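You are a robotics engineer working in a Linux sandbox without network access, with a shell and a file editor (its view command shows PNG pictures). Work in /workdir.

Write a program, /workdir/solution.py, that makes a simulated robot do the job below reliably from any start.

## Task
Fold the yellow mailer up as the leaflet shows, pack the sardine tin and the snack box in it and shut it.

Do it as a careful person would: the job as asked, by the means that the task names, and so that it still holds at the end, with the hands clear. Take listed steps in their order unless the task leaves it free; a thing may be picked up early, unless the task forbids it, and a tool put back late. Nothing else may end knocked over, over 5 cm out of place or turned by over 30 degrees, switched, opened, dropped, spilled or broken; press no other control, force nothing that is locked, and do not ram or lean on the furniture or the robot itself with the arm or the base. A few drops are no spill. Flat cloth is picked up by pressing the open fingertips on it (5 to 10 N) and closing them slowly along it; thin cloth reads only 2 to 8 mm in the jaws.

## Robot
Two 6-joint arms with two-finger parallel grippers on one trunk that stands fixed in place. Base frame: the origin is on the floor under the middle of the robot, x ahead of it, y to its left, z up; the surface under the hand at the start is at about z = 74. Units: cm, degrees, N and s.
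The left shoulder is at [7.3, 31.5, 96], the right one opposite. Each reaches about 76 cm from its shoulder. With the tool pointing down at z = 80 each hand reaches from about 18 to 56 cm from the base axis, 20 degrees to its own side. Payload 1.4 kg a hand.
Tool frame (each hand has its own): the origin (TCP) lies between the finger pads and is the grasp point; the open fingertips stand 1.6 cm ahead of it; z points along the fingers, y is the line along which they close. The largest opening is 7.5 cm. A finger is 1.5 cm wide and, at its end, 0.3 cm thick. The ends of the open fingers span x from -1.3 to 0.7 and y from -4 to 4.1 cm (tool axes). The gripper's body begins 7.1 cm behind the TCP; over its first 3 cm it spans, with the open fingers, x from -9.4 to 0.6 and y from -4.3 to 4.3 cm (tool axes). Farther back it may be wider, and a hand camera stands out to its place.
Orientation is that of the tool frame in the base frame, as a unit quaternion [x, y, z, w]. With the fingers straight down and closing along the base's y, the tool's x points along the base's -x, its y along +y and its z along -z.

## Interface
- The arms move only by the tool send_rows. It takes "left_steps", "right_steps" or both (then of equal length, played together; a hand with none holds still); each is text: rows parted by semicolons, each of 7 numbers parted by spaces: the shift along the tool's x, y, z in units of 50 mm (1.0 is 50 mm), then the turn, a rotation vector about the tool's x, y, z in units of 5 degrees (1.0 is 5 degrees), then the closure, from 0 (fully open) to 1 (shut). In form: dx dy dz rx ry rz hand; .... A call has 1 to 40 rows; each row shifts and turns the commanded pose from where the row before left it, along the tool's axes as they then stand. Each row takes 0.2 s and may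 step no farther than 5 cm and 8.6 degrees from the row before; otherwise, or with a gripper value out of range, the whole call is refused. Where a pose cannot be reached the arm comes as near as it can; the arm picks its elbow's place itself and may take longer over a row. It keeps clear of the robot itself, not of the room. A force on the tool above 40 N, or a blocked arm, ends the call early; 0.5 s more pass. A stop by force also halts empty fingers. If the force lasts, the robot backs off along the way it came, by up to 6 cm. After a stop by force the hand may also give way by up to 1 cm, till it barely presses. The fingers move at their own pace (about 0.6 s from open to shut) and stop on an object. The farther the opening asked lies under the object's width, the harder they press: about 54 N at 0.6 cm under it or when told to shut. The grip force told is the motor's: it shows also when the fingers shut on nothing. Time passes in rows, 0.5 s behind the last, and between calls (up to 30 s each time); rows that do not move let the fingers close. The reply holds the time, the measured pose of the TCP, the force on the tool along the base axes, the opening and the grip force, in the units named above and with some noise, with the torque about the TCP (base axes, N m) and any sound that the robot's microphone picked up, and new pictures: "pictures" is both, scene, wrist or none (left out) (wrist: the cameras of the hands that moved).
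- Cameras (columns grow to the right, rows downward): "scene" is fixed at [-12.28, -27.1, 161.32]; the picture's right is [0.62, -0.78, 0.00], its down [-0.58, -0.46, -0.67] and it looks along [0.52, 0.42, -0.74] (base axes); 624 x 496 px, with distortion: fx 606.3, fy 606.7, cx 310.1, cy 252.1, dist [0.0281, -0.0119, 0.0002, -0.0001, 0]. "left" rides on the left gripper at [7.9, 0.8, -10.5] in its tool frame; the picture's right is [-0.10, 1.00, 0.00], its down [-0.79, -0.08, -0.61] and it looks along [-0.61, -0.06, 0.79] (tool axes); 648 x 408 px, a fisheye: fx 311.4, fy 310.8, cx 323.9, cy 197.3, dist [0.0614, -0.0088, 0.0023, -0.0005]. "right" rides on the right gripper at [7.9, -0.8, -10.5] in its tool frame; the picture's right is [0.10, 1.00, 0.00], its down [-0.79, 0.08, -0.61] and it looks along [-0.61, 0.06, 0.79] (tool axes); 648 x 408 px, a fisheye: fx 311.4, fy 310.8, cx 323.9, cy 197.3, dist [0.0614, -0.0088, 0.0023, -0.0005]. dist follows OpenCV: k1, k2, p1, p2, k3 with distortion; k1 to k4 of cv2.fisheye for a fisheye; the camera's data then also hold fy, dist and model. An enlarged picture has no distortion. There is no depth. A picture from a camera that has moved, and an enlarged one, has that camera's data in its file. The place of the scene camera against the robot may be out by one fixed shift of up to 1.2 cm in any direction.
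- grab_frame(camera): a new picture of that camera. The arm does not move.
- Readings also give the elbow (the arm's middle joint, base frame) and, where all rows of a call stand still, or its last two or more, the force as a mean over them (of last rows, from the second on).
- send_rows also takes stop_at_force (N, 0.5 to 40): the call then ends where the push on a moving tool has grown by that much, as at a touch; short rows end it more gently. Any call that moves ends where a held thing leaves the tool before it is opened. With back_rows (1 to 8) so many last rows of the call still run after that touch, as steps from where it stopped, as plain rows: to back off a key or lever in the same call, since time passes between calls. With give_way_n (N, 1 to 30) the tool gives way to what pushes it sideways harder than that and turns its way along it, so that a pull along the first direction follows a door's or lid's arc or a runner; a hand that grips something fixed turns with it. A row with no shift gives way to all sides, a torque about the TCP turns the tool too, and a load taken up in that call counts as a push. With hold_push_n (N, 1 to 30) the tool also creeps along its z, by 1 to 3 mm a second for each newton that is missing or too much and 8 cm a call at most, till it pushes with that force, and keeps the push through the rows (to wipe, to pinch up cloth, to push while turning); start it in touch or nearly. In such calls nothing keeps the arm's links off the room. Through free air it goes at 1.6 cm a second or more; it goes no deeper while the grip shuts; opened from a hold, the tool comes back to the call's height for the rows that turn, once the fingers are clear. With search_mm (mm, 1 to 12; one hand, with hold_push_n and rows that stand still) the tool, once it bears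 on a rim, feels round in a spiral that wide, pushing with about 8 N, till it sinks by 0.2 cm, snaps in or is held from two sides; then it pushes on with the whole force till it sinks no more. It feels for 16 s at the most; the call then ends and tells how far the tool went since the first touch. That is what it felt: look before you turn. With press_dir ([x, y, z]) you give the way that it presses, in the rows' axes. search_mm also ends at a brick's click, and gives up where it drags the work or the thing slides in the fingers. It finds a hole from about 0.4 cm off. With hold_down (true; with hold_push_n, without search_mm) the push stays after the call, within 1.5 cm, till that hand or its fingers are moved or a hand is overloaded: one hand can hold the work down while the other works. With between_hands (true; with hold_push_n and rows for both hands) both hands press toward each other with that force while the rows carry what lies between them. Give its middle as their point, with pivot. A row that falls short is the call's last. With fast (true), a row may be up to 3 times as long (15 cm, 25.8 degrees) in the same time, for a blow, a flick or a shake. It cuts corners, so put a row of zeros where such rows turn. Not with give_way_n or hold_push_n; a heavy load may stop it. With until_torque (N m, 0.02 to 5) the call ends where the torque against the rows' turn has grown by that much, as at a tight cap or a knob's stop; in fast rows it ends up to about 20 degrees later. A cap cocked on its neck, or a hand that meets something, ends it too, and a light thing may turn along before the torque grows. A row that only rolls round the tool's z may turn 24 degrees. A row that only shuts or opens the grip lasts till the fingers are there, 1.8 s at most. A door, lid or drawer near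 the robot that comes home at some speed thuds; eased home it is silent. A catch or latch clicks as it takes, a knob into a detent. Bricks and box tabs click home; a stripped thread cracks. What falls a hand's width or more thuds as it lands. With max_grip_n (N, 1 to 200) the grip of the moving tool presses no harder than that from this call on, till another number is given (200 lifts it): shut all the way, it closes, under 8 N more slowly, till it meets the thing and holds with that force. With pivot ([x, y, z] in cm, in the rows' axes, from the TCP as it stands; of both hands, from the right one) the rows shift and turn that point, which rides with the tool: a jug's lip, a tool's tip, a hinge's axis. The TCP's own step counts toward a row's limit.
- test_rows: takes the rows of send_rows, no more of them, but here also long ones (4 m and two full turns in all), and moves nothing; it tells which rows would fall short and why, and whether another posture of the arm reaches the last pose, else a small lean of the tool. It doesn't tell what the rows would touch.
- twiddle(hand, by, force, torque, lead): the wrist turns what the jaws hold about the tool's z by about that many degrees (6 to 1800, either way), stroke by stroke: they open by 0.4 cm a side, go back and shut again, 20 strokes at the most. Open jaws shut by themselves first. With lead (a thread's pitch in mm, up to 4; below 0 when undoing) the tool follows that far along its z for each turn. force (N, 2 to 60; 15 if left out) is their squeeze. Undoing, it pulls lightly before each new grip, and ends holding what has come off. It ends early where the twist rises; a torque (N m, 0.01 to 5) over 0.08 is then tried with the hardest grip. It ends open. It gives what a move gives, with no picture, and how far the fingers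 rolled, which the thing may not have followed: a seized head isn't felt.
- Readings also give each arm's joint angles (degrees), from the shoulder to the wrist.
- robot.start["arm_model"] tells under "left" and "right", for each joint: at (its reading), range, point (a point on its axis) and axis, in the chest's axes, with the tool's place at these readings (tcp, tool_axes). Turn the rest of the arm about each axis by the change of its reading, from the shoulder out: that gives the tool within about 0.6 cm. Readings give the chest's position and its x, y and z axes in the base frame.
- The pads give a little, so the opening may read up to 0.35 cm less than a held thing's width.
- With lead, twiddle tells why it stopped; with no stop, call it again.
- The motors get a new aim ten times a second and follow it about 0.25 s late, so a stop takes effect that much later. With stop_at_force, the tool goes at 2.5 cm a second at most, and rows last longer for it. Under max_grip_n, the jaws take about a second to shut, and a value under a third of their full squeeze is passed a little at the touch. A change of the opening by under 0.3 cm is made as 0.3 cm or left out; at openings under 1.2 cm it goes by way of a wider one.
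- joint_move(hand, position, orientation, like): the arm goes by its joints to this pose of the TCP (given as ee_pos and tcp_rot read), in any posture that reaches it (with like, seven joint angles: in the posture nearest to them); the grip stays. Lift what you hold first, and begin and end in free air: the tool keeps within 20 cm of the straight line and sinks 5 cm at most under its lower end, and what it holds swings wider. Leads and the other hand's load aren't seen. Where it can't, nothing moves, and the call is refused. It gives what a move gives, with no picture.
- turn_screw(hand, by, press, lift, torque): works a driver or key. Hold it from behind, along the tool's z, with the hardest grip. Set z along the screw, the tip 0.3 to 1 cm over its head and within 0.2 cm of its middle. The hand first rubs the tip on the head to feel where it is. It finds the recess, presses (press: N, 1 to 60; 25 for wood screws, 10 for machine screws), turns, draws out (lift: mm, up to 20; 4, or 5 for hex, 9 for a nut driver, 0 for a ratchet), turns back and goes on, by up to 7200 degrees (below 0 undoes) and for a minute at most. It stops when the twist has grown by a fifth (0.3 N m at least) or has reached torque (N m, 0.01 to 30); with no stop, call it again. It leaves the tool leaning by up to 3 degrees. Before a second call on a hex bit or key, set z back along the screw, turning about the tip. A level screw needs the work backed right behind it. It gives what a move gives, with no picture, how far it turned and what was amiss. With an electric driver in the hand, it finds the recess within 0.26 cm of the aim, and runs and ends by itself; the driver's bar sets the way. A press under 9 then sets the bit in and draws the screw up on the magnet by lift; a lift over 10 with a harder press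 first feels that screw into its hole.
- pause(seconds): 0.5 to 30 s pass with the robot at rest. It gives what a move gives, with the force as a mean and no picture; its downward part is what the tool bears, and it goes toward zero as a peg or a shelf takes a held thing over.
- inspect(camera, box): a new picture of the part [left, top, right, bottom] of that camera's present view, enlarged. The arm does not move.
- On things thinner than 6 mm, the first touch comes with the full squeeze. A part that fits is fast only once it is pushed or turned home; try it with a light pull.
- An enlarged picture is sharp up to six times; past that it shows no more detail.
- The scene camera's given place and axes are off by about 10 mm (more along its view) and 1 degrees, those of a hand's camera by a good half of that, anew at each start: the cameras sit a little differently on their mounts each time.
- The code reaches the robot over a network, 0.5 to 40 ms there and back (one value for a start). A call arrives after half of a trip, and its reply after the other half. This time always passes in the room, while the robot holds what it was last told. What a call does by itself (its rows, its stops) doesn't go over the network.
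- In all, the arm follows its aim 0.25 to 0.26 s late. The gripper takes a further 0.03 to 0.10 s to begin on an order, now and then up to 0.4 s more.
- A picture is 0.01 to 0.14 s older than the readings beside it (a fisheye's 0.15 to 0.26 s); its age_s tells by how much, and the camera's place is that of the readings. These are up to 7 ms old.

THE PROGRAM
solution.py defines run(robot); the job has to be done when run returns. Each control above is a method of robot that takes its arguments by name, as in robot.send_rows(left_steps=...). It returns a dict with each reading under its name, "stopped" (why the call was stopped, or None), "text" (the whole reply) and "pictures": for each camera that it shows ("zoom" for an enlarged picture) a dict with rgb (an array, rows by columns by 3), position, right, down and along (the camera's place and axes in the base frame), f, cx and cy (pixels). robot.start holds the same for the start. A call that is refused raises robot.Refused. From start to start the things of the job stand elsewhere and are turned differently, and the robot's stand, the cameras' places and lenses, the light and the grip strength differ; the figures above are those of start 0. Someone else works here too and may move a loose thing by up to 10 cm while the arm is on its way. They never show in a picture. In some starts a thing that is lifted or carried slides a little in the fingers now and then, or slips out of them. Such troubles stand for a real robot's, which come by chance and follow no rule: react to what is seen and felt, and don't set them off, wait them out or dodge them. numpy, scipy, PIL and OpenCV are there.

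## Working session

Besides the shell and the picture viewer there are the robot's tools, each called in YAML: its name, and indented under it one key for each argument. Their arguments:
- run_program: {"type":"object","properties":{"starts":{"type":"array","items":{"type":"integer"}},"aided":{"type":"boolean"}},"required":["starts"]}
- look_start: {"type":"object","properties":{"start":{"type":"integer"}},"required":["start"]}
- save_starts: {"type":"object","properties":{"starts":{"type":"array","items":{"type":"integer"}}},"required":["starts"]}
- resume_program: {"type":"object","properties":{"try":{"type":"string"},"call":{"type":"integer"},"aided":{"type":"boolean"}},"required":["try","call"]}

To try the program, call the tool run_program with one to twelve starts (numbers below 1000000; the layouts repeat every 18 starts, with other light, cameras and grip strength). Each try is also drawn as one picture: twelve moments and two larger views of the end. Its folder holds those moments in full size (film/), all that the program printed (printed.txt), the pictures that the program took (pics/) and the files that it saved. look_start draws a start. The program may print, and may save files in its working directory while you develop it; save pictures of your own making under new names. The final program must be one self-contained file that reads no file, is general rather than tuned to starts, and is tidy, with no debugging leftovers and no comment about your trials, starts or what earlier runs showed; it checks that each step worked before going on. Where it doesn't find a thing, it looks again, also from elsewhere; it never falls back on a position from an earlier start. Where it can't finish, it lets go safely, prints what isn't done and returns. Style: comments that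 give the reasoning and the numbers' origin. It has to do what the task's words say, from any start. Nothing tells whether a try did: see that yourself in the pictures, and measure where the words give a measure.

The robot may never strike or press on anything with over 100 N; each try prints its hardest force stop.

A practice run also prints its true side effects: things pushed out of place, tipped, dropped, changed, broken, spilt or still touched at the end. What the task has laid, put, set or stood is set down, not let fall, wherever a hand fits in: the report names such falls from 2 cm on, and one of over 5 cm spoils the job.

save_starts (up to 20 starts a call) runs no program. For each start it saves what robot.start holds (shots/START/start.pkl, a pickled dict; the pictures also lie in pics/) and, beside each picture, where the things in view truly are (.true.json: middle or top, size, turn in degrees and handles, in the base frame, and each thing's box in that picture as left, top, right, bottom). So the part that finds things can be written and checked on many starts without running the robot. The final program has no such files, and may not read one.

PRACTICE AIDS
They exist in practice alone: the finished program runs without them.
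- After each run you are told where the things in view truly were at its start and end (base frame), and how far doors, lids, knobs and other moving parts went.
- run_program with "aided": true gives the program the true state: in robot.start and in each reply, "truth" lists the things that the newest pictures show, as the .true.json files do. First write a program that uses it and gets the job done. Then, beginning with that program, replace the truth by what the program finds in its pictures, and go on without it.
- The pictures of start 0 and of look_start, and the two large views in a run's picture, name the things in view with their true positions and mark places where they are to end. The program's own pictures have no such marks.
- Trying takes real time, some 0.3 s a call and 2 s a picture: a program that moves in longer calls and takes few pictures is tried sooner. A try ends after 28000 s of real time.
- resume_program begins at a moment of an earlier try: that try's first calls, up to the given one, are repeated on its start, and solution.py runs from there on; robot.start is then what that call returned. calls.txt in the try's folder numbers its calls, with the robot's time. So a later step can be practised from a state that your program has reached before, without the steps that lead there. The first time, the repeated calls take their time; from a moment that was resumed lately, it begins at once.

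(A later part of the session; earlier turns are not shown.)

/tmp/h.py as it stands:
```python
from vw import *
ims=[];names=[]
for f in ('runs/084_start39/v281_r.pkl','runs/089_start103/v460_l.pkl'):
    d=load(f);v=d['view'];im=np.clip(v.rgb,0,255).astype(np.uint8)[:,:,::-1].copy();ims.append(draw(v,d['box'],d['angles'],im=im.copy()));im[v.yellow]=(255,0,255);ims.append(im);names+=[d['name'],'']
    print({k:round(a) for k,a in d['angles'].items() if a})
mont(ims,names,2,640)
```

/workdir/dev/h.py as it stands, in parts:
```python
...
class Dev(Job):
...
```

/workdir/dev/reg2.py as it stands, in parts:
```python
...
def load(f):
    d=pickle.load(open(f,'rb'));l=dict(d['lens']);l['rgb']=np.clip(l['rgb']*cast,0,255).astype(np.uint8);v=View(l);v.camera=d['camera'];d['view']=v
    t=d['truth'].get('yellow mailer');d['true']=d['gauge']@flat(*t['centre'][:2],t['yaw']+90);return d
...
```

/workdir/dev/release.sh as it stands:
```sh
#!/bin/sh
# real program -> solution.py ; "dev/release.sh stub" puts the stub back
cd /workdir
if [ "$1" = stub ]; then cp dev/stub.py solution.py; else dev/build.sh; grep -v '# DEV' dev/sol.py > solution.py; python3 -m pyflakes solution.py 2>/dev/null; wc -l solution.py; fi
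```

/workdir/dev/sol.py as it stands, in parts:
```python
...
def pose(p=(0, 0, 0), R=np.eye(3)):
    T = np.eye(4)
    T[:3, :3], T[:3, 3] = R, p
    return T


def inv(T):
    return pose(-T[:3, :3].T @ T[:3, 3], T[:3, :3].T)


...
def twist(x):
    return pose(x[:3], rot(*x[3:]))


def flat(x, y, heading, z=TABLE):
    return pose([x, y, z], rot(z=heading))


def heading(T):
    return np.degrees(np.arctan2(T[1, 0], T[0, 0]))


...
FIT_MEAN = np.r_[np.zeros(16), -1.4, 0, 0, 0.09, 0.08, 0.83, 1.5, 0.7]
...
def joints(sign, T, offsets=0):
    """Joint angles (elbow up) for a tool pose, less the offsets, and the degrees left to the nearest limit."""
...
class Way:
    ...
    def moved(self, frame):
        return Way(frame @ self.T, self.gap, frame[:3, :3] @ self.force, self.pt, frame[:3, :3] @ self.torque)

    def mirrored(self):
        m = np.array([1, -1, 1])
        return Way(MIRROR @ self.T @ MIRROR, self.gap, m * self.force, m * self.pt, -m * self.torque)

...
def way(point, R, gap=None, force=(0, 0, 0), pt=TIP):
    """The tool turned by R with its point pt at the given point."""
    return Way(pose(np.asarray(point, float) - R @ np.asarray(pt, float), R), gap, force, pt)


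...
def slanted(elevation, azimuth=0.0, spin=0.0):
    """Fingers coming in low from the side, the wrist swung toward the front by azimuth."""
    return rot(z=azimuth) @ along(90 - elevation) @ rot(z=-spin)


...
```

View /workdir/runs/119_start167/film.png

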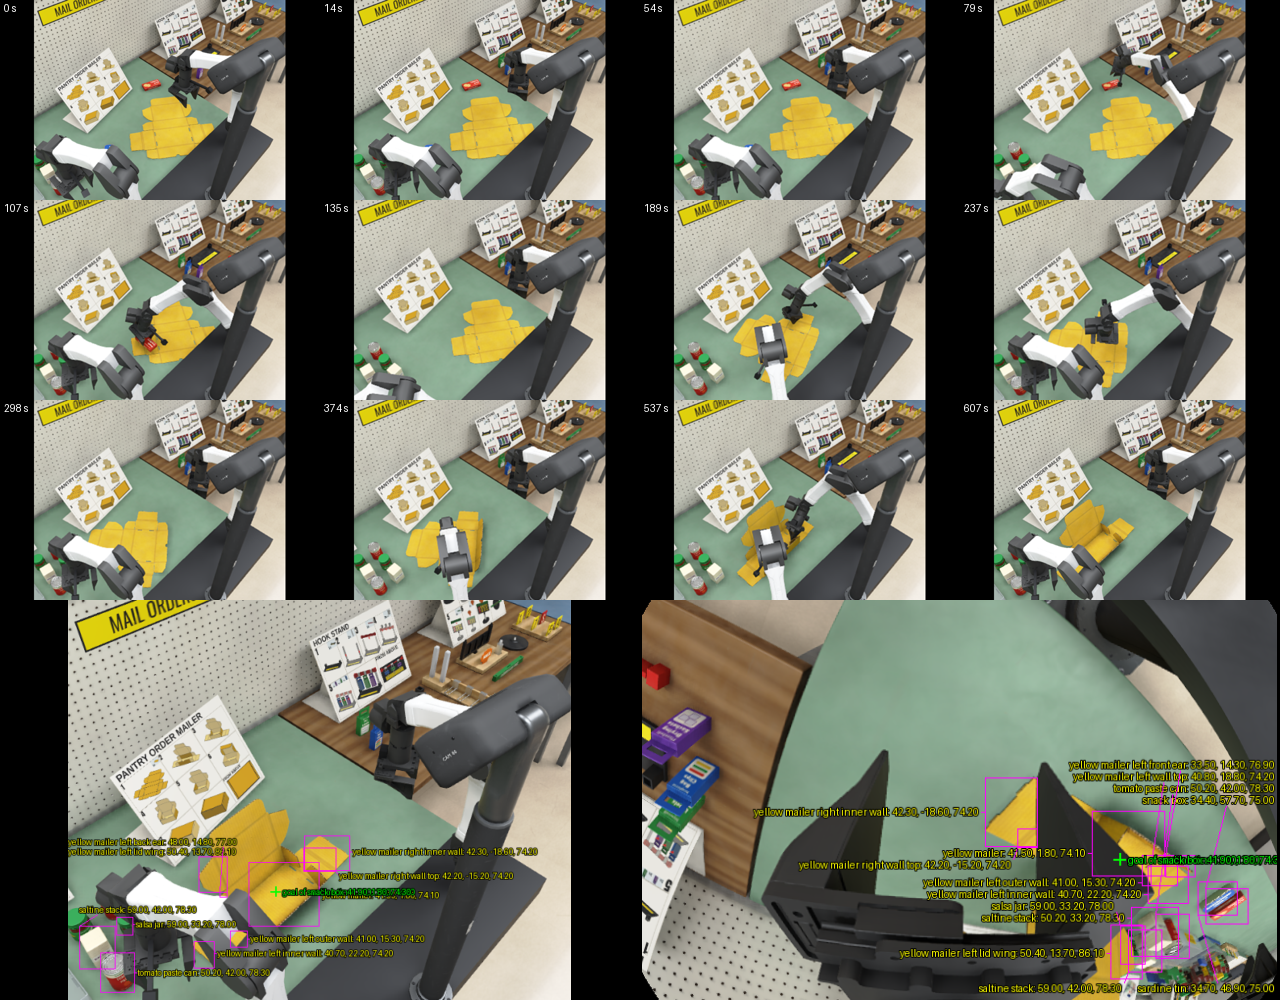

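```bash
cd /workdir && tail -75 runs/119_start167/calls.txt | awk '{printf "%s %s %s; ", $1,$2,$4}'; echo; ls runs/119_start167/pics | grep -v json | sort -n | tail -8; cat runs/119_start167/pics/$(ls runs/119_start167/pics | grep json | sort -n | tail -1); echo; cat dev/h.py; cat dev/exp.py; cat dev/stub.py
```

```text
304 458.4 send_rows; 305 459.1 send_rows; 306 459.9 send_rows; 307 461.4 send_rows; 308 462.5 send_rows; 309 462.6 grab_frame; 310 463.6 send_rows; 311 465.7 send_rows; 312 466.5 send_rows; 313 467.2 send_rows; 314 467.9 send_rows; 315 468.9 send_rows; 316 470.0 send_rows; 317 470.0 grab_frame; 318 473.9 send_rows; 319 475.0 send_rows; 320 475.7 send_rows; 321 476.6 send_rows; 322 478.1 send_rows; 323 484.6 send_rows; 324 505.1 pause; 325 508.5 send_rows; 326 509.8 send_rows; 327 510.5 send_rows; 328 511.3 send_rows; 329 512.0 send_rows; 330 515.5 send_rows; 331 517.1 send_rows; 332 518.2 send_rows; 333 518.2 grab_frame; 334 519.1 send_rows; 335 521.6 send_rows; 336 522.3 send_rows; 337 523.1 send_rows; 338 523.8 send_rows; 339 524.5 send_rows; 340 525.7 send_rows; 341 525.7 grab_frame; 342 528.5 send_rows; 343 529.5 send_rows; 344 530.2 send_rows; 345 531.1 send_rows; 346 537.0 send_rows; 347 538.7 send_rows; 348 542.3 send_rows; 349 543.4 send_rows; 350 544.1 send_rows; 351 544.9 send_rows; 352 550.8 send_rows; 353 553.5 send_rows; 354 556.7 send_rows; 355 558.1 send_rows; 356 559.2 send_rows; 357 559.2 grab_frame; 358 562.7 send_rows; 359 563.4 send_rows; 360 565.7 send_rows; 361 569.5 send_rows; 362 570.4 send_rows; 363 572.9 send_rows; 364 576.6 send_rows; 365 577.5 send_rows; 366 580.0 send_rows; 367 583.7 send_rows; 368 584.5 send_rows; 369 586.8 send_rows; 370 590.5 send_rows; 371 591.3 send_rows; 372 593.6 send_rows; 373 597.4 send_rows; 374 598.1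 send_rows; 375 600.5 send_rows; 376 601.6 send_rows; 377 604.3 send_rows; 378 606.7 send_rows; 
305_right.png
322_right.png
335_right.png
351_right.png
359_right.png
376_right.png
384_right.png
401_right.png
{"position": [28.97, -24.23, 101.09], "right": [-0.8358, 0.5485, -0.0235], "down": [0.1998, 0.3437, 0.9176], "along": [0.5114, 0.7623, -0.3968], "f": 311.4, "cx": 323.9, "cy": 197.3, "fy": 310.8, "dist": [0.0614, -0.0088, 0.0023, -0.0005], "model": "fisheye", "age_s": 0.189}
"""harness: logging, truth, save/resume"""
import sol,pickle,sys,time,os
from sol import *
np.set_printoptions(suppress=True,precision=2,linewidth=220)
AB={'front wall':'FW','back wall':'BW','lid':'L','tuck flap':'T'}
for s_ in('left','right'):
    for n_,k_ in(('front ear','FE'),('back ear','BE'),('outer wall','O'),('wall top','P'),('inner wall','I'),('lid wing','W')): AB[f'{s_} {n_}']=s_[0]+k_
class Dev(Job):
    quiet=False
    def __init__(s,robot,load=None):
        s.f=open('log.txt','w');s.n=0;s.truth={};s.now={};s.note(robot.start);s.start=int(os.getcwd().split('start')[-1])
        if load:
            s.robot,s.reply,s.clicks=robot,robot.start,0
            vars(s).update(pickle.load(open(f'/workdir/runs/{load[0]:03d}_start{s.start}/{load[1]}.state','rb')));s.note(robot.start)
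            
            for a in s.arms: a.update(robot.start);a.sure=getattr(a,'sure',True)
        else: super().__init__(robot)
    def save(s,name):
        pickle.dump({k:v for k,v in {**vars(s),'views':[]}.items() if k not in('robot','reply','f','start')},open(f'{name}.state','wb'));s.log('SAVED',name,s.n)
    def run(s,first=0,last=99):
        for i,(name,f,*a) in enumerate(s.steps()):
            if first<=i<=last:
                s.save(i)
                if not s.attempt(name,f,*a): s.log('GAVE UP',name);break
                if 'pack' in name: s.log('SHOWN',round(s.shown))
        else: s.save(min(last,i)+1);s.log('DONE')
        if last==99:
            for a in s.arms: s.withdraw(a)
            s.look_from_scene();s.log('END',' '.join(f"{AB.get(n,n)}{t['now']:.0f}" for n,t in sorted(s.truth.items()) if 'now' in t and abs(t['now']-90)>2.5),'t',round(s.reply['time']))
    def attempt(s,name,f,*a):
        def g(*a):
            try: f(*a)
            except Trouble as e:
                import traceback;s.log('TROUBLE',name,'|',str(e)[:110],[f'{t.name}:{t.lineno}' for t in traceback.extract_tb(e.__traceback__)[1:3]]);raise
        return super().attempt(name,g,*a)
    def log(s,*a): print(*a,file=s.f,flush=True)
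    def note(s,r):
        if 'truth' in r: s.now={t['name'].replace('yellow mailer ',''):t for t in r['truth']};s.truth.update(s.now)
    def call(s,control,**k):
        r=super().call(control,**k);s.n+=1;s.note(r)
        if control=='joint_move': s.log('  JOINT',s.n,k['hand'],r['time'],(np.array(k['position'])-r[k['hand']+'_ee_pos']).round(2))
        x=[l for l in r['text'].split('\n') if l and not l.startswith(('time','left_','right_','chest','left joints','right joints','stops so far','stopped in','picture','taken','left:','right:','scene:','zoom:'))]
        s.extra=getattr(s,'extra',[])+([r['stopped']] if r.get('stopped') else [])+[l[:150] for l in x];return r
    def truebox(s):
        t=s.truth['yellow mailer'];return s.gauge@flat(*t['centre'][:2],t['yaw']+90)
    def state(s):
        o=' '.join(f"{AB.get(n,n)}{t['now']:.0f}" for n,t in sorted(s.now.items()) if 'now' in t and abs(t['now'])>1.5 and not(n[0] in'lr' and n!='lid' and abs(t['now']-90)<2.6))
        t=s.now.get('yellow mailer')
        if t and s.box is not None:
            D=inv(s.box)@s.truebox();o+=f" dM({D[0,3]:.1f},{D[1,3]:.1f},{heading(D):.0f})"+(f"t{t['tilt']}" if t['tilt'] else '')
        for n in('sardine tin','snack box'):
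            if n in s.now:
                c=np.array(s.now[n]['centre']);k='_'+n
                if length(c-getattr(s,k,c*0))>1: o+=f" {n[:3]}{c.round(1).tolist()},{s.now[n]['yaw']:.0f}";setattr(s,k,c)
        return o
    def move(s,plan,*a,**k):
        try: return super().move(plan,*a,**k)
        finally:
            f=sys._getframe(1)
            while f.f_code.co_name in('go','fly','travel','move','settle','jaws','reach'): f=f.f_back
            if f.f_code.co_name!='look': s.show(f'{f.f_code.co_name}:{f.f_lineno}',plan)
    def jaws(s,arm,*a):
        super().jaws(arm,*a);s.show('jaws',[arm])
    def show(s,tag,arms=()):
        o='';B=s.box if s.box is not None else np.eye(4)
        for a in arms:
            p=apply(inv(B)@a.true(),a.aim.pt);e=p-apply(inv(B),a.aim.point);F=B[:3,:3].T@s.reply[a.name+'_force']
            o+=f" {a.name[0].upper()}({p[0]:.1f},{p[1]:.1f},{p[2]:.1f})"+(f"e({e[0]:.1f},{e[1]:.1f},{e[2]:.1f})" if length(e)>.35 else '')+(f"F({F[0]:.0f},{F[1]:.0f},{F[2]:.0f})" if length(F)>5 else '')+f" o{a.opening}"
        s.log(f"#{s.n} {tag} t{s.reply['time']:.0f}{o} | {s.state()}",*s.extra);s.extra=[]
    def look(s,arm):
        v=super().look(arm);pickle.dump(dict(lens=v.lens,camera=v.camera,box=s.box,truth=s.truth,q=arm.q,angles=s.angles,gauge=s.gauge,tag=sys._getframe(1).f_code.co_name),open(f'v{s.n:03d}_{arm.name[0]}.pkl','wb'));return v
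    def snap(s,name,c=(0,0,3),half=25):
        v=s.look_from_scene();p=apply(s.box,c);u=v.project(p);k=half*v.lens['f']/length(p-v.camera[:3,3])
        r=s.call('inspect',camera='scene',box=[int(b) for b in(max(0,u[0]-k),max(0,u[1]-k*.8),min(624,u[0]+k),min(496,u[1]+k*.8))]);cv2.imwrite(f's{s.n:03d}_{name}.png',r['pictures']['zoom']['rgb'][:,:,::-1])
    def cam(s,arm,name):
        v=s.look(arm);cv2.imwrite(f's{s.n:03d}_{name}.png',v.lens['rgb'][:,:,::-1]);return v
    def trueangles(s):
        M={'front wall':'front','back wall':'back','lid':'lid','tuck flap':'tuck'}
        for a in('left','right'):
            for n,k in(('front ear',)*2,('back ear',)*2,('outer wall','outer'),('wall top','top'),('inner wall','inner'),('lid wing','wing')): M[f'{a} {n}']=f'{a} {k}'
        return {M[n]:t['now'] for n,t in s.truth.items() if n in M}
    cheat=False;gauge=np.eye(4)
    def measure(s,view,loose):
        b0=s.box;A0=dict(s.angles);r=super().measure(view,loose)
        if 'yellow mailer' not in s.truth: return r
        T=s.trueangles();D=inv(s.truebox())@s.box;D0=inv(s.truebox())@b0
        s.log(f"  MEASURE err({D[0,3]:.2f},{D[1,3]:.2f},{heading(D):.1f}) prior({D0[0,3]:.1f},{D0[1,3]:.1f},{heading(D0):.0f})",*[f"{n} {A0[n]:.0f}>{s.angles[n]:.1f}/{T.get(n,-99):.1f}" for n in loose],s.fit.count,round(s.fit.share,2),'' if r else 'REJECTED')
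        if s.cheat:
            if length(D[:2,3])>.8 or abs(heading(D))>3: s.box=s.truebox();s.log('  CHEAT box')
            for n in loose:
                if n in T and abs(T[n]-s.angles[n])>4: s.angles[n]=T[n];s.log('  CHEAT',n)
        return r
    def survey(s,v):
        t=time.process_time();super().survey(v);s.gauge=np.eye(4);D=inv(s.truebox())@s.box if s.truth else np.eye(4)
        s.log('SURVEY',[sum(v.arm is a and bool(v.blank) for v in s.views) for a in s.arms],'rms',calibrate.rms.round(2),'err',D[:2,3],round(heading(D),1),'cpu',round(time.process_time()-t))
        if s.truth: s.gauge=s.box@inv(s.truebox())@s.gauge
    def measure_room(s):
        super().measure_room();s.log('ROOM',{k:int(v) for k,v in s.room.items()});pickle.dump(([(v.lens,v.camera) for v in s.views],s.box,s.items,s.truth,s.free),open('room.pkl','wb'))
from h import *
def run(robot):
    Dev(robot).run()
import sys,importlib,traceback
sys.path.insert(0,'/workdir/dev')
def run(robot):
    for m in('sol','h','exp'): sys.modules.pop(m,None)
    import exp
    try: exp.run(robot)
    except Exception: open('log.txt','a').write(traceback.format_exc()[-900:])
```

```bash
cd /workdir && cat > /tmp/m.py <<'EOF'
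import sys; sys.path.insert(0,'/workdir/dev')
from sol import *
np.set_printoptions(suppress=True,precision=1,linewidth=200)
seat=pose([6,-30,92])@twist(FIT_MEAN[12:18])@pose([-6,30,-92])
for x in (37,38,39,40,41,42):
  for turn in (-2,2,6):
    box=flat(x,2,turn)
    o=[]
    for X,Y in ((9.5,18),(9.5,8.5),(6.5,8.5)):
        w=way([X,Y,3.5],slanted(24),0).mirrored().moved(box)
        q,m=joints(-1,inv(seat)@w.T);o.append(f'{q} {m:.1f}')
    print(x,turn,*o)
EOF
python3 /tmp/m.py; dev/release.sh stub; cat > dev/exp.py <<'EOF'
from h import *
def run(robot):
    Dev(robot).run(0,8)
EOF
```

```text
37 -2 [-4.1 63.3 81.8 41.  65.8 -5.1] 22.2 [ 8.2 59.6 91.6  8.3 64.2 24.1] 23.8 [  9.   55.3 101.9   0.9  63.9  25.7] 24.1
37 2 [ -2.7  69.6  68.3  53.8  65.5 -11.3] 22.5 [ 9.1 63.6 81.9 20.3 65.2 17.2] 22.8 [ 9.6 58.6 93.3 12.8 65.1 18.3] 22.9
37 6 [ -1.2  77.7  51.4  68.   65.  -17.2] 20.0 [10.1 68.5 70.6 33.1 65.9 10.1] 22.1 [10.4 62.6 83.5 25.5 65.9 10.7] 22.1
38 -2 [-4.  65.1 77.8 43.  65.8 -4.9] 22.2 [ 8.1 61.2 87.9 10.7 64.3 23.7] 23.7 [ 8.8 56.6 98.6  3.2 64.  25.2] 24.0
38 2 [ -2.6  71.9  63.4  56.3  65.5 -11.2] 22.5 [ 8.9 65.5 77.6 23.  65.3 16.8] 22.7 [ 9.4 60.2 89.6 15.4 65.2 17.9] 22.8
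38 6 [ -1.2  81.3  43.9  71.9  65.  -17.2] 16.1 [ 9.9 70.9 65.5 36.3 65.9  9.6] 22.1 [10.1 64.5 79.3 28.2 65.9 10.2] 22.1
39 -2 [-3.9 67.  73.6 45.  65.8 -4.7] 22.2 [ 7.9 62.9 84.  13.2 64.3 23.3] 23.7 [ 8.6 58.1 95.2  5.6 64.1 24.8] 23.9
39 2 [ -2.6  74.5  57.9  59.1  65.5 -11.1] 22.5 [ 8.7 67.5 73.2 25.8 65.3 16.3] 22.7 [ 9.2 61.8 85.8 17.9 65.2 17.4] 22.8
39 6 [ -1.1  86.2  33.7  77.1  65.  -17.1] 7.8 [ 9.7 73.4 59.9 39.7 66.   9.1] 22.0 [ 9.9 66.5 74.9 31.1 65.9  9.7] 22.1
40 -2 [-3.8 69.1 69.2 47.3 65.8 -4.5] 22.2 [ 7.7 64.7 80.  15.8 64.4 23. ] 23.6 [ 8.4 59.6 91.6  8.  64.2 24.4] 23.8
40 2 [ -2.5  77.4  51.7  62.3  65.5 -11. ] 22.5 [ 8.6 69.7 68.4 28.8 65.4 15.9] 22.6 [ 9.  63.6 81.8 20.6 65.3 16.9] 22.7
40 6 [ -1.1  95.8  13.8  87.4  65.  -17.1] -2.1 [ 9.5 76.4 53.7 43.4 66.   8.6] 22.0 [ 9.7 68.6 70.2 34.1 66.   9.2] 22.0
41 -2 [-3.8 71.3 64.3 49.7 65.8 -4.3] 22.2 [ 7.6 66.7 75.7 18.5 64.4 22.6] 23.6 [ 8.2 61.2 87.9 10.4 64.2 24. ] 23.8
41 2 [ -2.5  80.9  44.3  66.1  65.6 -10.8] 18.2 [ 8.4 72.1 63.2 31.9 65.4 15.5] 22.6 [ 8.8 65.5 77.6 23.3 65.3 16.5] 22.7
41 6 [ -1.1  95.7  13.8  87.4  65.  -17. ] -12.0 [ 9.3 79.9 46.3 47.7 66.   8.2] 20.6 [ 9.5 71.  65.2 37.3 66.   8.7] 22.0
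42 -2 [-3.7 73.8 59.  52.3 65.9 -4.1] 22.1 [ 7.4 68.7 71.1 21.3 64.5 22.3] 23.5 [ 8.  62.9 84.1 12.9 64.3 23.6] 23.7
42 2 [ -2.4  85.7  34.4  71.1  65.6 -10.7] 8.3 [ 8.2 74.8 57.4 35.4 65.4 15.1] 22.6 [ 8.6 67.5 73.1 26.1 65.4 16.1] 22.6
42 6 [ -1.1  95.7  13.8  87.4  65.  -17. ] -21.9 [ 9.2 84.5 36.7 53.1 66.   7.8] 10.3 [ 9.3 73.6 59.6 40.7 66.   8.2] 22.0
```

run_program:
  starts: [167,170]
  aided: true

```text
start 167: the program ran to its end; ended at 639 s after 408 calls; force stops 0; side effects: mailer front is still touched; picture: runs/120_start167/film.png
truly, at the start (base frame, cm): yellow mailer middle [33.3, -17.0, 74.1], turned -127.0 degrees; sardine tin middle [49.4, 14.5, 75.0], turned 140.0 degrees; yellow mailer inside top [33.7, -17.2, 74.3], turned -127.0 degrees; snack box middle [70.7, -37.0, 75.0], turned 70.0 degrees; yellow mailer right outer wall middle [25.3, -27.8, 74.1], turned to 0.0 degrees (shut 90.0, open 0.0); yellow mailer right back ear middle [33.1, -32.7, 74.1], turned to 0.0 degrees (shut 90.0, open 0.0); yellow mailer right wall top middle [23.2, -30.6, 74.1], turned to 0.0 degrees (shut 90.0, open 0.0); yellow mailer back wall middle [40.8, -22.5, 74.1], turned to -0.0 degrees (shut 90.0, open 0.0); yellow mailer right front ear middle [18.4, -21.7, 74.1], turned to -0.0 degrees (shut 90.0, open 0.0); yellow mailer right inner wall middle [21.2, -33.4, 74.1], turned to 0.0 degrees (shut 90.0, open 0.0); tomato paste can middle [50.2, 42.0, 78.3], turned -83.0 degrees; saltine stack middle [50.2, 33.2, 78.3], turned -83.0 degrees; yellow mailer front wall middle [25.9, -11.4, 74.1], turned to 0.0 degrees (shut 90.0, open 0.0); yellow mailer right lid wing middle [41.3, -37.3, 74.1], turned to 0.0 degrees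 (shut 90.0, open 0.0); yellow mailer lid middle [48.1, -28.0, 74.1], turned to -0.0 degrees (shut 90.0, open 0.0); yellow mailer left outer wall middle [41.4, -6.1, 74.1], turned to 0.0 degrees (shut 90.0, open 0.0)
truly, at the end (base frame, cm): yellow mailer middle [41.0, 1.5, 74.2], turned -88.0 degrees; sardine tin middle [34.7, 47.0, 75.0], turned 179.0 degrees; yellow mailer inside top [41.4, 1.6, 74.3], turned -88.0 degrees; snack box middle [34.4, 57.7, 75.0], turned -1.0 degrees; yellow mailer front wall middle [34.8, 1.3, 77.3], turned to 89.7 degrees (shut 90.0, open 0.0); yellow mailer left front ear middle [34.3, 14.0, 77.2], turned to 0.0 degrees (shut 90.0, open 0.0); yellow mailer left outer wall middle [40.4, 15.0, 74.2], turned to 0.6 degrees (shut 90.0, open 0.0); yellow mailer back wall middle [47.2, 1.8, 77.4], turned to 87.9 degrees (shut 90.0, open 0.0); yellow mailer left wall top middle [40.3, 18.5, 74.2], turned to 1.2 degrees (shut 90.0, open 0.0); yellow mailer left back ear middle [46.7, 14.5, 77.2], turned to -1.0 degrees (shut 90.0, open 0.0); yellow mailer right front ear middle [38.0, -8.6, 77.3], turned to 89.5 degrees (shut 90.0, open 0.0); yellow mailer right inner wall middle [41.4, -8.1, 77.4], turned to 89.3 degrees (shut 90.0, open 0.0); yellow mailer lid middle [47.5, 1.9, 86.5], turned to 0.4 degrees (shut 90.0, open 0.0); yellow mailer right wall top middle [41.4, -8.4, 80.5], turned to 90.0 degrees (shut 90.0, open 0.0); yellow mailer right outer wall middle [41.4, -8.8, 77.4], turned to 89.6 degrees (shut 90.0, open 0.0); yellow mailer left lid wing middle [47.0, 13.4, 86.5], turned to 0.3 degrees (shut 90.0, open 0.0)
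truly, parts that move: yellow mailer right outer wall turns from 90 (shut) to 0 (open) degrees: 0 at the start, 0 to 90.5 on the way, 89.6 at the end; yellow mailer right back ear turns from 90 (shut) to 0 (open) degrees: 0 at the start, -11.1 to 156.9 on the way, 89.5 at the end; yellow mailer right wall top turns from 90 (shut) to 0 (open) degrees: 0 at the start, 0 to 90.1 on the way, 90 at the end; yellow mailer back wall turns from 90 (shut) to 0 (open) degrees: -0 at the start, -0 to 141.3 on the way, 87.9 at the end; yellow mailer right front ear turns from 90 (shut) to 0 (open) degrees: -0 at the start, -0 to 158 on the way, 89.5 at the end; yellow mailer right inner wall turns from 90 (shut) to 0 (open) degrees: 0 at the start, 0 to 111.4 on the way, 89.3 at the end; yellow mailer front wall turns from 90 (shut) to 0 (open) degrees: 0 at the start, 0 to 113.4 on the way, 89.7 at the end; yellow mailer right lid wing turns from 90 (shut) to 0 (open) degrees: 0 at the start, 0 to 3.8 on the way, 3.7 at the end

start 170: the program ran to its end; ended at 616 s after 413 calls; force stops 0; side effects: mailer front is still touched; picture: runs/120_start170/film.png
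truly, at the start (base frame, cm): yellow mailer middle [35.2, 8.8, 74.1], turned -112.0 degrees; sardine tin middle [52.4, 30.3, 75.0], turned -83.0 degrees; yellow mailer inside top [35.6, 8.6, 74.3], turned -112.0 degrees; snack box middle [56.5, -20.7, 75.0], turned -22.0 degrees; drying sachet pack middle [49.2, -46.0, 79.2], turned -83.0 degrees; saltine stack middle [45.2, 53.2, 78.3], turned -83.0 degrees; tomato paste can middle [45.2, 62.0, 78.3], turned -83.0 degrees; bag clip pack middle [57.2, -43.5, 79.2], turned -86.0 degrees; crossbar middle [45.2, -65.0, 75.2], turned -90.0 degrees; yellow mailer left front ear middle [31.5, 24.0, 74.1], turned to -0.0 degrees (shut 90.0, open 0.0); salsa jar middle [54.0, 53.2, 78.0], turned -97.0 degrees; yellow mailer left inner wall middle [42.9, 27.7, 74.1], turned to 0.0 degrees (shut 90.0, open 0.0); yellow mailer right inner wall middle [27.6, -10.2, 74.1], turned to 0.0 degrees (shut 90.0, open 0.0); saltine stack middle [54.0, 62.0, 78.3], turned -97.0 degrees; yellow mailer left wall top middle [41.6, 24.5, 74.1], turned to 0.0 degrees (shut 90.0, open 0.0); jar label pack middle [65.2, -46.0, 79.2], turned -96.0 degrees
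truly, at the end (base frame, cm): yellow mailer middle [41.3, 7.4, 74.2], turned -88.0 degrees; sardine tin middle [32.1, 46.9, 75.0], turned 0.0 degrees; yellow mailer inside top [41.7, 7.4, 74.3], turned -88.0 degrees; snack box middle [30.3, 57.6, 75.0], turned 1.0 degrees; yellow mailer front wall middle [35.1, 7.2, 77.3], turned to 89.2 degrees (shut 90.0, open 0.0); yellow mailer left front ear middle [34.8, 19.9, 77.2], turned to 0.1 degrees (shut 90.0, open 0.0); yellow mailer left outer wall middle [41.0, 20.9, 74.2], turned to 0.6 degrees (shut 90.0, open 0.0); yellow mailer back wall middle [47.6, 7.5, 77.3], turned to 87.9 degrees (shut 90.0, open 0.0); yellow mailer left wall top middle [40.9, 24.3, 74.2], turned to 1.2 degrees (shut 90.0, open 0.0); yellow mailer left back ear middle [47.3, 20.3, 77.2], turned to -1.0 degrees (shut 90.0, open 0.0); yellow mailer right front ear middle [38.2, -2.7, 77.2], turned to 89.5 degrees (shut 90.0, open 0.0); yellow mailer right inner wall middle [41.6, -2.3, 77.4], turned to 89.9 degrees (shut 90.0, open 0.0); yellow mailer lid middle [47.9, 7.5, 86.4], turned to 0.4 degrees (shut 90.0, open 0.0); yellow mailer left inner wall middle [40.8, 27.8, 74.4], turned to 1.0 degrees (shut 90.0, open 0.0); yellow mailer left lid wing middle [47.6, 19.1, 86.5], turned to 0.0 degrees (shut 90.0, open 0.0); yellow mailer right wall top middle [41.6, -2.7, 80.5], turned to 89.5 degrees (shut 90.0, open 0.0)
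truly, parts that move: yellow mailer left front ear turns from 90 (shut) to 0 (open) degrees: -0 at the start, -0 to 0.1 on the way, 0.1 at the end; yellow mailer left inner wall turns from 90 (shut) to 0 (open) degrees: 0 at the start, 0 to 1.1 on the way, 1 at the end; yellow mailer right inner wall turns from 90 (shut) to 0 (open) degrees: 0 at the start, 0 to 111.3 on the way, 89.9 at the end; yellow mailer left wall top turns from 90 (shut) to 0 (open) degrees: 0 at the start, 0 to 1.3 on the way, 1.2 at the end; yellow mailer right wall top turns from 90 (shut) to 0 (open) degrees: 0 at the start, 0 to 90.6 on the way, 89.5 at the end; yellow mailer right back ear turns from 90 (shut) to 0 (open) degrees: 0 at the start, -10.8 to 151.7 on the way, 89.5 at the end; yellow mailer right outer wall turns from 90 (shut) to 0 (open) degrees: 0 at the start, 0 to 90.4 on the way, 89.6 at the end; yellow mailer left outer wall turns from 90 (shut) to 0 (open) degrees: 0 at the start, 0 to 2.2 on the way, 0.6 at the end
Trying to lay the sardine tin aside: stopped in row 5 (left hand): the held thing left the tool; the commanded pose is now the measured one.
```

```bash
cd /workdir && grep -n "SAVED\|SURVEY\|ROOM" runs/120_start167/log.txt | tr '\n' ';'; echo; sed -n '/SAVED 6/,$p' runs/120_start167/log.txt | cut -c1-190 | head -110; python3 - <<'EOF'
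import pickle,sys
sys.path.insert(0,'/workdir/dev')
import sol,numpy as np
np.set_printoptions(suppress=True,precision=1,linewidth=200)
for st in (7,8):
    d=pickle.load(open(f'/workdir/runs/120_start167/{st}.state','rb'))
    print(d['box'][:2,3],sol.heading(d['box']),d['gauge'][:2,3] if 'gauge' in d else '',sol.heading(d['gauge']))
print(d['right'].fit); print(d['left'].fit)
EOF
```

```text
1:SAVED 0 0;17:SURVEY [4, 4] rms 0.53 err [-0.75 -0.29] 1.4 cpu 2;18:ROOM {'far': 69, 'left': 27, 'right': -52};19:SAVED 1 41;36:SAVED 2 62;75:SAVED 3 114;135:SURVEY [10, 10] rms 0.77 err [-0.44  0.78] 0.6 cpu 3;136:SAVED 4 200;187:SAVED 5 263;248:SAVED 6 330;267:SAVED 7 351;286:SAVED 8 371;323:SAVED 9 408;
SAVED 6 330
#331 carry:1212 t499 L(-5.3,4.0,3.0)e(0.3,-0.2,0.1) o0.22 | BW28 FW98 dM(0.4,-0.2,-0)t2
#332 carry:1214 t501 L(-5.8,4.0,3.0)F(-6,-2,3) o0.22 | BW28 FW98 dM(0.1,-0.2,-0)t2
#333 carry:1215 t502 L(-5.7,4.0,2.6)F(-5,-1,2) o0.22 | BW28 FW100 dM(0.1,-0.2,-0)
#334 locate:1111 t503 R(-2.5,-9.4,20.2)F(-3,-4,-3) o7.5 | BW28 FW100 dM(0.1,-0.1,-0)
  MEASURE err(-0.09,0.01,-0.1) prior(-0.1,0.1,0) back 27>26.9/27.8 119 0.87 
#337 raise_back_wall:1298 t508 R(17.4,-20.5,11.5) o0.0 | BW28 FW100 dM(0.2,0.0,0)
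#338 raise_back_wall:1299 t510 R(20.4,-17.4,5.6)F(-6,1,2) o0.0 | BW28 FW100 dM(0.2,0.0,0)
#339 raise_back_wall:1299 t510 R(20.4,-17.4,5.4)F(-8,1,3) o0.0 | BW28 FW100 dM(0.2,0.0,0)
#340 raise_back_wall:1300 t512 R(20.5,-10.7,5.3) o0.0 | BW29 FW100 dM(0.2,0.0,0)
#341 raise_back_wall:1303 t518 R(0.5,-6.6,5.5)e(1.3,0.9,1.0)F(2,-0,7) o0.0 L(-7.9,4.1,1.9) o0.22 | BW139 FW46 L8 rBE-4 rW4 dM(-0.0,-0.0,-1)
#343 raise_back_wall:1307 t542 R(11.1,-8.8,13.5) o0.0 L(-5.9,4.1,2.7) o0.22 | BW82 FW89 rW4 dM(0.2,-0.2,-1)
#344 raise_back_wall:1309 t544 R(11.1,-20.2,13.6)F(-6,2,2) o0.0 | BW82 FW89 rW4 dM(0.2,-0.2,-1)
#345 raise_back_wall:1310 t544 L(-5.9,4.1,2.7) o0.22 | BW82 FW89 rW4 dM(0.2,-0.2,-1)
#346 raise_back_wall:1310 t545 L(-5.9,4.1,2.6) o0.22 | BW82 FW90 rW4 dM(0.2,-0.2,-1)
#347 raise_back_wall:1310 t546 L(-5.9,4.1,2.7) o0.22 | BW82 FW90 rW4 dM(0.2,-0.2,-1)
#348 raise_back_wall:1313 t549 R(-2.1,-27.0,14.1)F(5,-1,1) o2.97 | BW82 FW90 dM(0.1,-0.0,-1)
#349 locate:1111 t550 R(-2.6,-9.6,20.4)F(-3,-4,-3) o7.48 | BW82 FW90 rW4 dM(0.1,-0.0,-1)
  MEASURE err(-0.35,0.06,-0.1) prior(-0.1,0.0,1) back 80>81.7/81.8 100 0.78 
SAVED 7 351
#352 carry:1212 t552 L(-5.9,4.1,2.8) o0.22 | BW82 FW90 rW4 dM(0.4,-0.1,0)
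#353 carry:1214 t555 L(-5.9,4.3,2.8) o0.22 | BW79 FW90 rW4 dM(0.4,0.2,1)
#354 carry:1215 t556 L(-5.9,4.2,2.6)F(0,1,5) o0.22 | BW79 FW90 rW4 dM(0.5,0.2,1)
#355 locate:1111 t556 R(-5.5,-8.4,20.2) o7.48 | BW79 FW90 rW4 dM(0.6,0.1,0)
  MEASURE err(-0.11,-0.02,0.5) prior(-0.6,-0.1,-0) back 82>78.9/78.8 121 0.87 
#358 fold_ears:1321 t560 R(-8.1,-19.0,6.0) o0.0 | BW79 FW90 dM(0.1,0.0,0)
#359 fold_ears:1323 t561 R(-8.2,-17.9,3.2) o0.0 | BW79 FW90 dM(0.1,0.0,0)
#360 fold_ears:1323 t562 R(-8.1,-18.0,3.1) o0.0 | BW79 FW90 dM(0.1,0.0,0)
#361 fold_ears:1323 t562 R(-7.9,-18.0,3.1) o0.0 | BW79 FW90 dM(0.1,0.0,0)
#362 fold_ears:1324 t568 R(-3.7,-6.2,3.1)e(0.6,-0.2,-0.1) o0.0 | BW78 FW90 rFE158 rW4 dM(0.3,0.1,0)
#363 fold_ears:1325 t570 R(-0.7,-14.0,5.1) o0.0 | BW78 FW90 rW4 dM(0.3,0.1,0)
#364 fold_ears:1328 t574 R(9.0,-22.0,7.2)F(-5,2,0) o0.0 | BW78 FW90 rW4 dM(0.1,0.1,0)
#365 fold_ears:1330 t575 R(8.4,-18.0,1.3) o0.0 | BW78 FW90 rW4 dM(0.1,0.1,0)
#366 fold_ears:1331 t580 R(4.0,-5.9,1.6)e(-0.4,0.1,-0.3) o0.0 | BW76 FW90 rBE157 rW4 dM(0.1,0.1,0)
#367 fold_ears:1332 t583 R(1.9,-19.0,5.1) o0.0 | BW76 FW90 rBE87 rW4 dM(0.1,0.1,0)
#368 fold_ears:1335 t586 R(-2.1,-27.0,14.1) o3.05 | BW76 FW90 rBE87 dM(0.1,0.1,0)
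#369 locate:1111 t588 R(-5.9,-15.2,20.4) o7.5 | BW76 FW90 rBE87 rW4 dM(0.1,0.1,0)
  MEASURE err(-0.18,-0.08,0.4) prior(-0.1,-0.1,-0) back 79>76.2/76.5 right front ear 88>88.0/87.8 right back ear 88>88.0/87.2 143 0.83 
SAVED 8 371
#372 straighten_back_wall:1344 t592 R(9.5,-19.0,7.1)F(-9,3,1) o0.0 | BW76 FW90 rBE87 rW4 dM(0.2,0.1,-0)
#373 straighten_back_wall:1345 t594 R(9.2,-8.4,3.4) o0.0 | BW76 FW90 rBE87 rW4 dM(0.2,0.1,-0)
#374 straighten_back_wall:1346 t596 R(6.3,-8.5,3.4)F(10,-1,-4) o0.0 | BW92 FW90 rBE87 rW4 dM(-0.1,-0.1,-1)
#376 straighten_back_wall:1348 t603 R(9.5,-18.0,3.6)F(-8,4,3) o0.0 | BW82 FW90 rBE87 rW4 dM(-0.0,-0.1,-1)
#377 draw_side_over:1387 t604 R(0.9,-27.1,6.0)F(5,-3,-3) o0.0 | BW82 FW90 dM(0.2,0.0,-1)
#378 draw_side_over:1390 t605 L(-5.9,4.6,4.2) o0.22 | BW82 FW86 lO2 dM(0.2,0.0,-1)t6
#379 draw_side_over:1391 t606 R(0.7,-26.0,1.2)F(-3,3,4) o0.0 | BW82 FW86 lO2 dM(0.2,0.0,-1)t6
#380 draw_side_over:1391 t607 R(0.9,-26.0,1.1) o0.0 | BW82 FW86 lO2 dM(0.2,0.0,-1)t6
#381 draw_side_over:1392 t608 R(1.0,-21.7,1.3) o0.0 | BW82 FW86 lO2 rBE87 dM(0.2,0.0,-1)t6
#382 draw_side_over:1395 t610 R(1.1,-21.7,2.3) o0.0 L(-6.1,4.0,2.7)F(-4,2,5) o0.22 | BW81 FW87 rBE87 rI5 rW4 rO12 rP6 dM(0.3,-0.2,-1)
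#383 draw_side_over:1398 t611 R(1.3,-19.8,6.5)e(-0.2,-0.1,-0.4)F(3,-3,-4) o0.0 | BW81 FW86 rBE87 rI8 rW4 rO28 rP9 dM(0.2,0.0,-0)
#384 draw_side_over:1398 t612 R(2.2,-15.9,10.1)e(-0.0,-0.2,-0.3)F(4,-1,-3) o0.0 | BW81 FW86 rBE87 rI7 rW4 rO56 rP8 dM(0.3,0.1,0)
#385 draw_side_over:1398 t614 R(2.7,-10.3,11.6) o3.0 | BW81 FW86 rI6 rW4 rO87 rP7 dM(0.2,0.2,0)
#386 draw_side_over:1398 t615 R(3.4,-7.9,11.5)e(0.9,-0.3,0.5) o6.02 | BW81 FW86 rI14 rW4 rP19 dM(0.1,0.1,-0)
#387 draw_side_over:1398 t616 R(3.7,-5.5,10.2)e(1.2,0.2,1.2) o6.97 | BW81 FW86 rI14 rW4 rP44 dM(0.1,0.1,-0)
#388 draw_side_over:1398 t617 R(2.4,-5.0,6.7)F(-4,-2,5) o7.0 | BW82 FW86 rBE94 rI24 rW4 rP72 dM(0.1,0.1,-0)
#389 draw_side_over:1398 t618 R(2.3,-5.2,4.8) o6.5 | BW82 FW86 rBE95 rI42 rW4 rP76 dM(0.1,0.0,-0)
#390 draw_side_over:1398 t619 R(2.2,-5.8,2.6)e(-0.3,0.3,-0.4) o5.04 | BW82 FW86 rI62 rW4 rP77 dM(0.1,0.0,-0)
#391 draw_side_over:1398 t620 R(1.9,-6.9,1.6)e(-0.6,0.2,-0.3) o3.86 | BW83 FW86 rI77 rW4 rP75 dM(0.1,-0.0,-0)
#392 roll_side:1369 t621 R(2.0,-9.2,1.4)e(-0.5,0.1,0.2)F(-4,-3,8) o3.22 | BW83 FW86 rI84 rW4 rP76 dM(0.1,-0.0,-0)
#393 roll_side:1369 t622 R(2.3,-9.2,1.4)F(-2,-2,11) o3.22 | BW83 FW86 rI82 rW4 rP78 dM(0.2,0.1,-0)
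#394 lock_side:1404 t623 L(-6.3,4.2,2.7)F(-3,6,3) o0.22 | BW83 FW87 rI81 rW4 rP78 dM(0.2,0.1,-0)
#395 lock_side:1405 t624 R(2.8,-10.0,1.7)e(0.3,-0.1,0.5)F(-2,-1,9) o0.84 | BW83 FW87 rI111 rW4 rP69 dM(0.7,0.2,-0)t1
#396 jaws t625 R(2.8,-10.0,1.7)e(0.3,-0.1,0.5)F(-1,-1,9) o0.84 | BW83 FW87 rI111 rW4 rP69 dM(0.7,0.2,-0)t1
#397 jaws t626 R(2.9,-10.1,1.7)e(0.4,-0.2,0.5)F(-2,-2,8) o0.92 | BW83 FW87 rI108 rW4 rP72 dM(0.7,0.2,-0)t1
#398 lock_side:1411 t628 R(-3.5,-10.0,7.2)e(0.5,-0.1,0.6)F(-4,-2,20) o0.95 | BW88 FW86 rI99 rW4 rP82 dM(0.6,0.2,1) heard: click, click
#399 lock_side:1411 t629 R(-3.4,-9.9,7.0)e(0.6,0.0,0.4)F(-3,-1,26) o0.95 | BW88 FW86 rW4 dM(0.7,0.2,1)
#400 lock_side:1411 t630 R(-3.6,-10.0,6.6)e(0.4,-0.1,0.0)F(-3,-0,28) o0.95 | BW88 FW86 rW4 dM(0.7,0.2,1)
#401 lock_side:1411 t631 R(-3.4,-9.8,6.9)e(0.6,0.1,0.3)F(-5,-1,28) o1.37 | BW88 FW86 rW4 dM(0.7,0.2,1)
#402 lock_side:1412 t632 R(3.4,-9.9,1.7)e(0.9,0.0,0.1) o1.37 | BW88 FW86 rW4 dM(0.7,0.2,1)
#403 jaws t633 R(3.5,-9.8,1.7)e(1.0,0.1,0.1) o2.97 | BW88 FW86 rW4 dM(0.6,0.2,1)
#404 roll_side:1375 t634 R(0.6,-9.8,8.6)e(0.6,0.1,-0.4) o2.97 | BW88 FW86 rW4 dM(0.6,0.1,-0)
#405 roll_side:1376 t635 L(-5.6,4.1,2.6)e(0.5,-0.1,0.1) o0.22 | BW88 FW89 rW4 dM(0.5,-0.2,-0)
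#406 roll_side:1376 t636 L(-5.7,4.1,2.7)e(0.4,-0.0,0.2) o0.22 | BW88 FW89 rW4 dM(0.3,-0.2,-0)
#407 roll_side:1376 t637 L(-5.9,4.0,2.7) o0.22 | BW88 FW90 rW4 dM(0.3,-0.2,-1)
#408 roll_side:1378 t639 R(-2.1,-27.0,14.1) o2.97 | BW88 FW90 dM(0.1,-0.1,-1)
SAVED 9 408
DONE
[40.8  1.7] -16.478990128326288 [-0.9 -0.1] 0.5785813199962248
[39.5  2.2] 3.94311604089793 [-0.9 -0.1] 0.5785813199962248
[ 0.5  0.8  0.4  0.7 -0.1 -3.4 -0.2  0.2 -0.2 -0.3 -0.   0.5 -0.1  0.  -0.   0.2 -0.9  0.1 -0.   0.1  0.1  0.9  1.4  0.7]
[ 0.8  1.   0.4  3.2 -0.9  0.6  0.2  0.1 -0.4  0.4 -0.3 -0.6  0.1 -0.  -0.1  0.  -1.   0.2 -0.   0.1  0.1  0.8  1.4  0.7]
```

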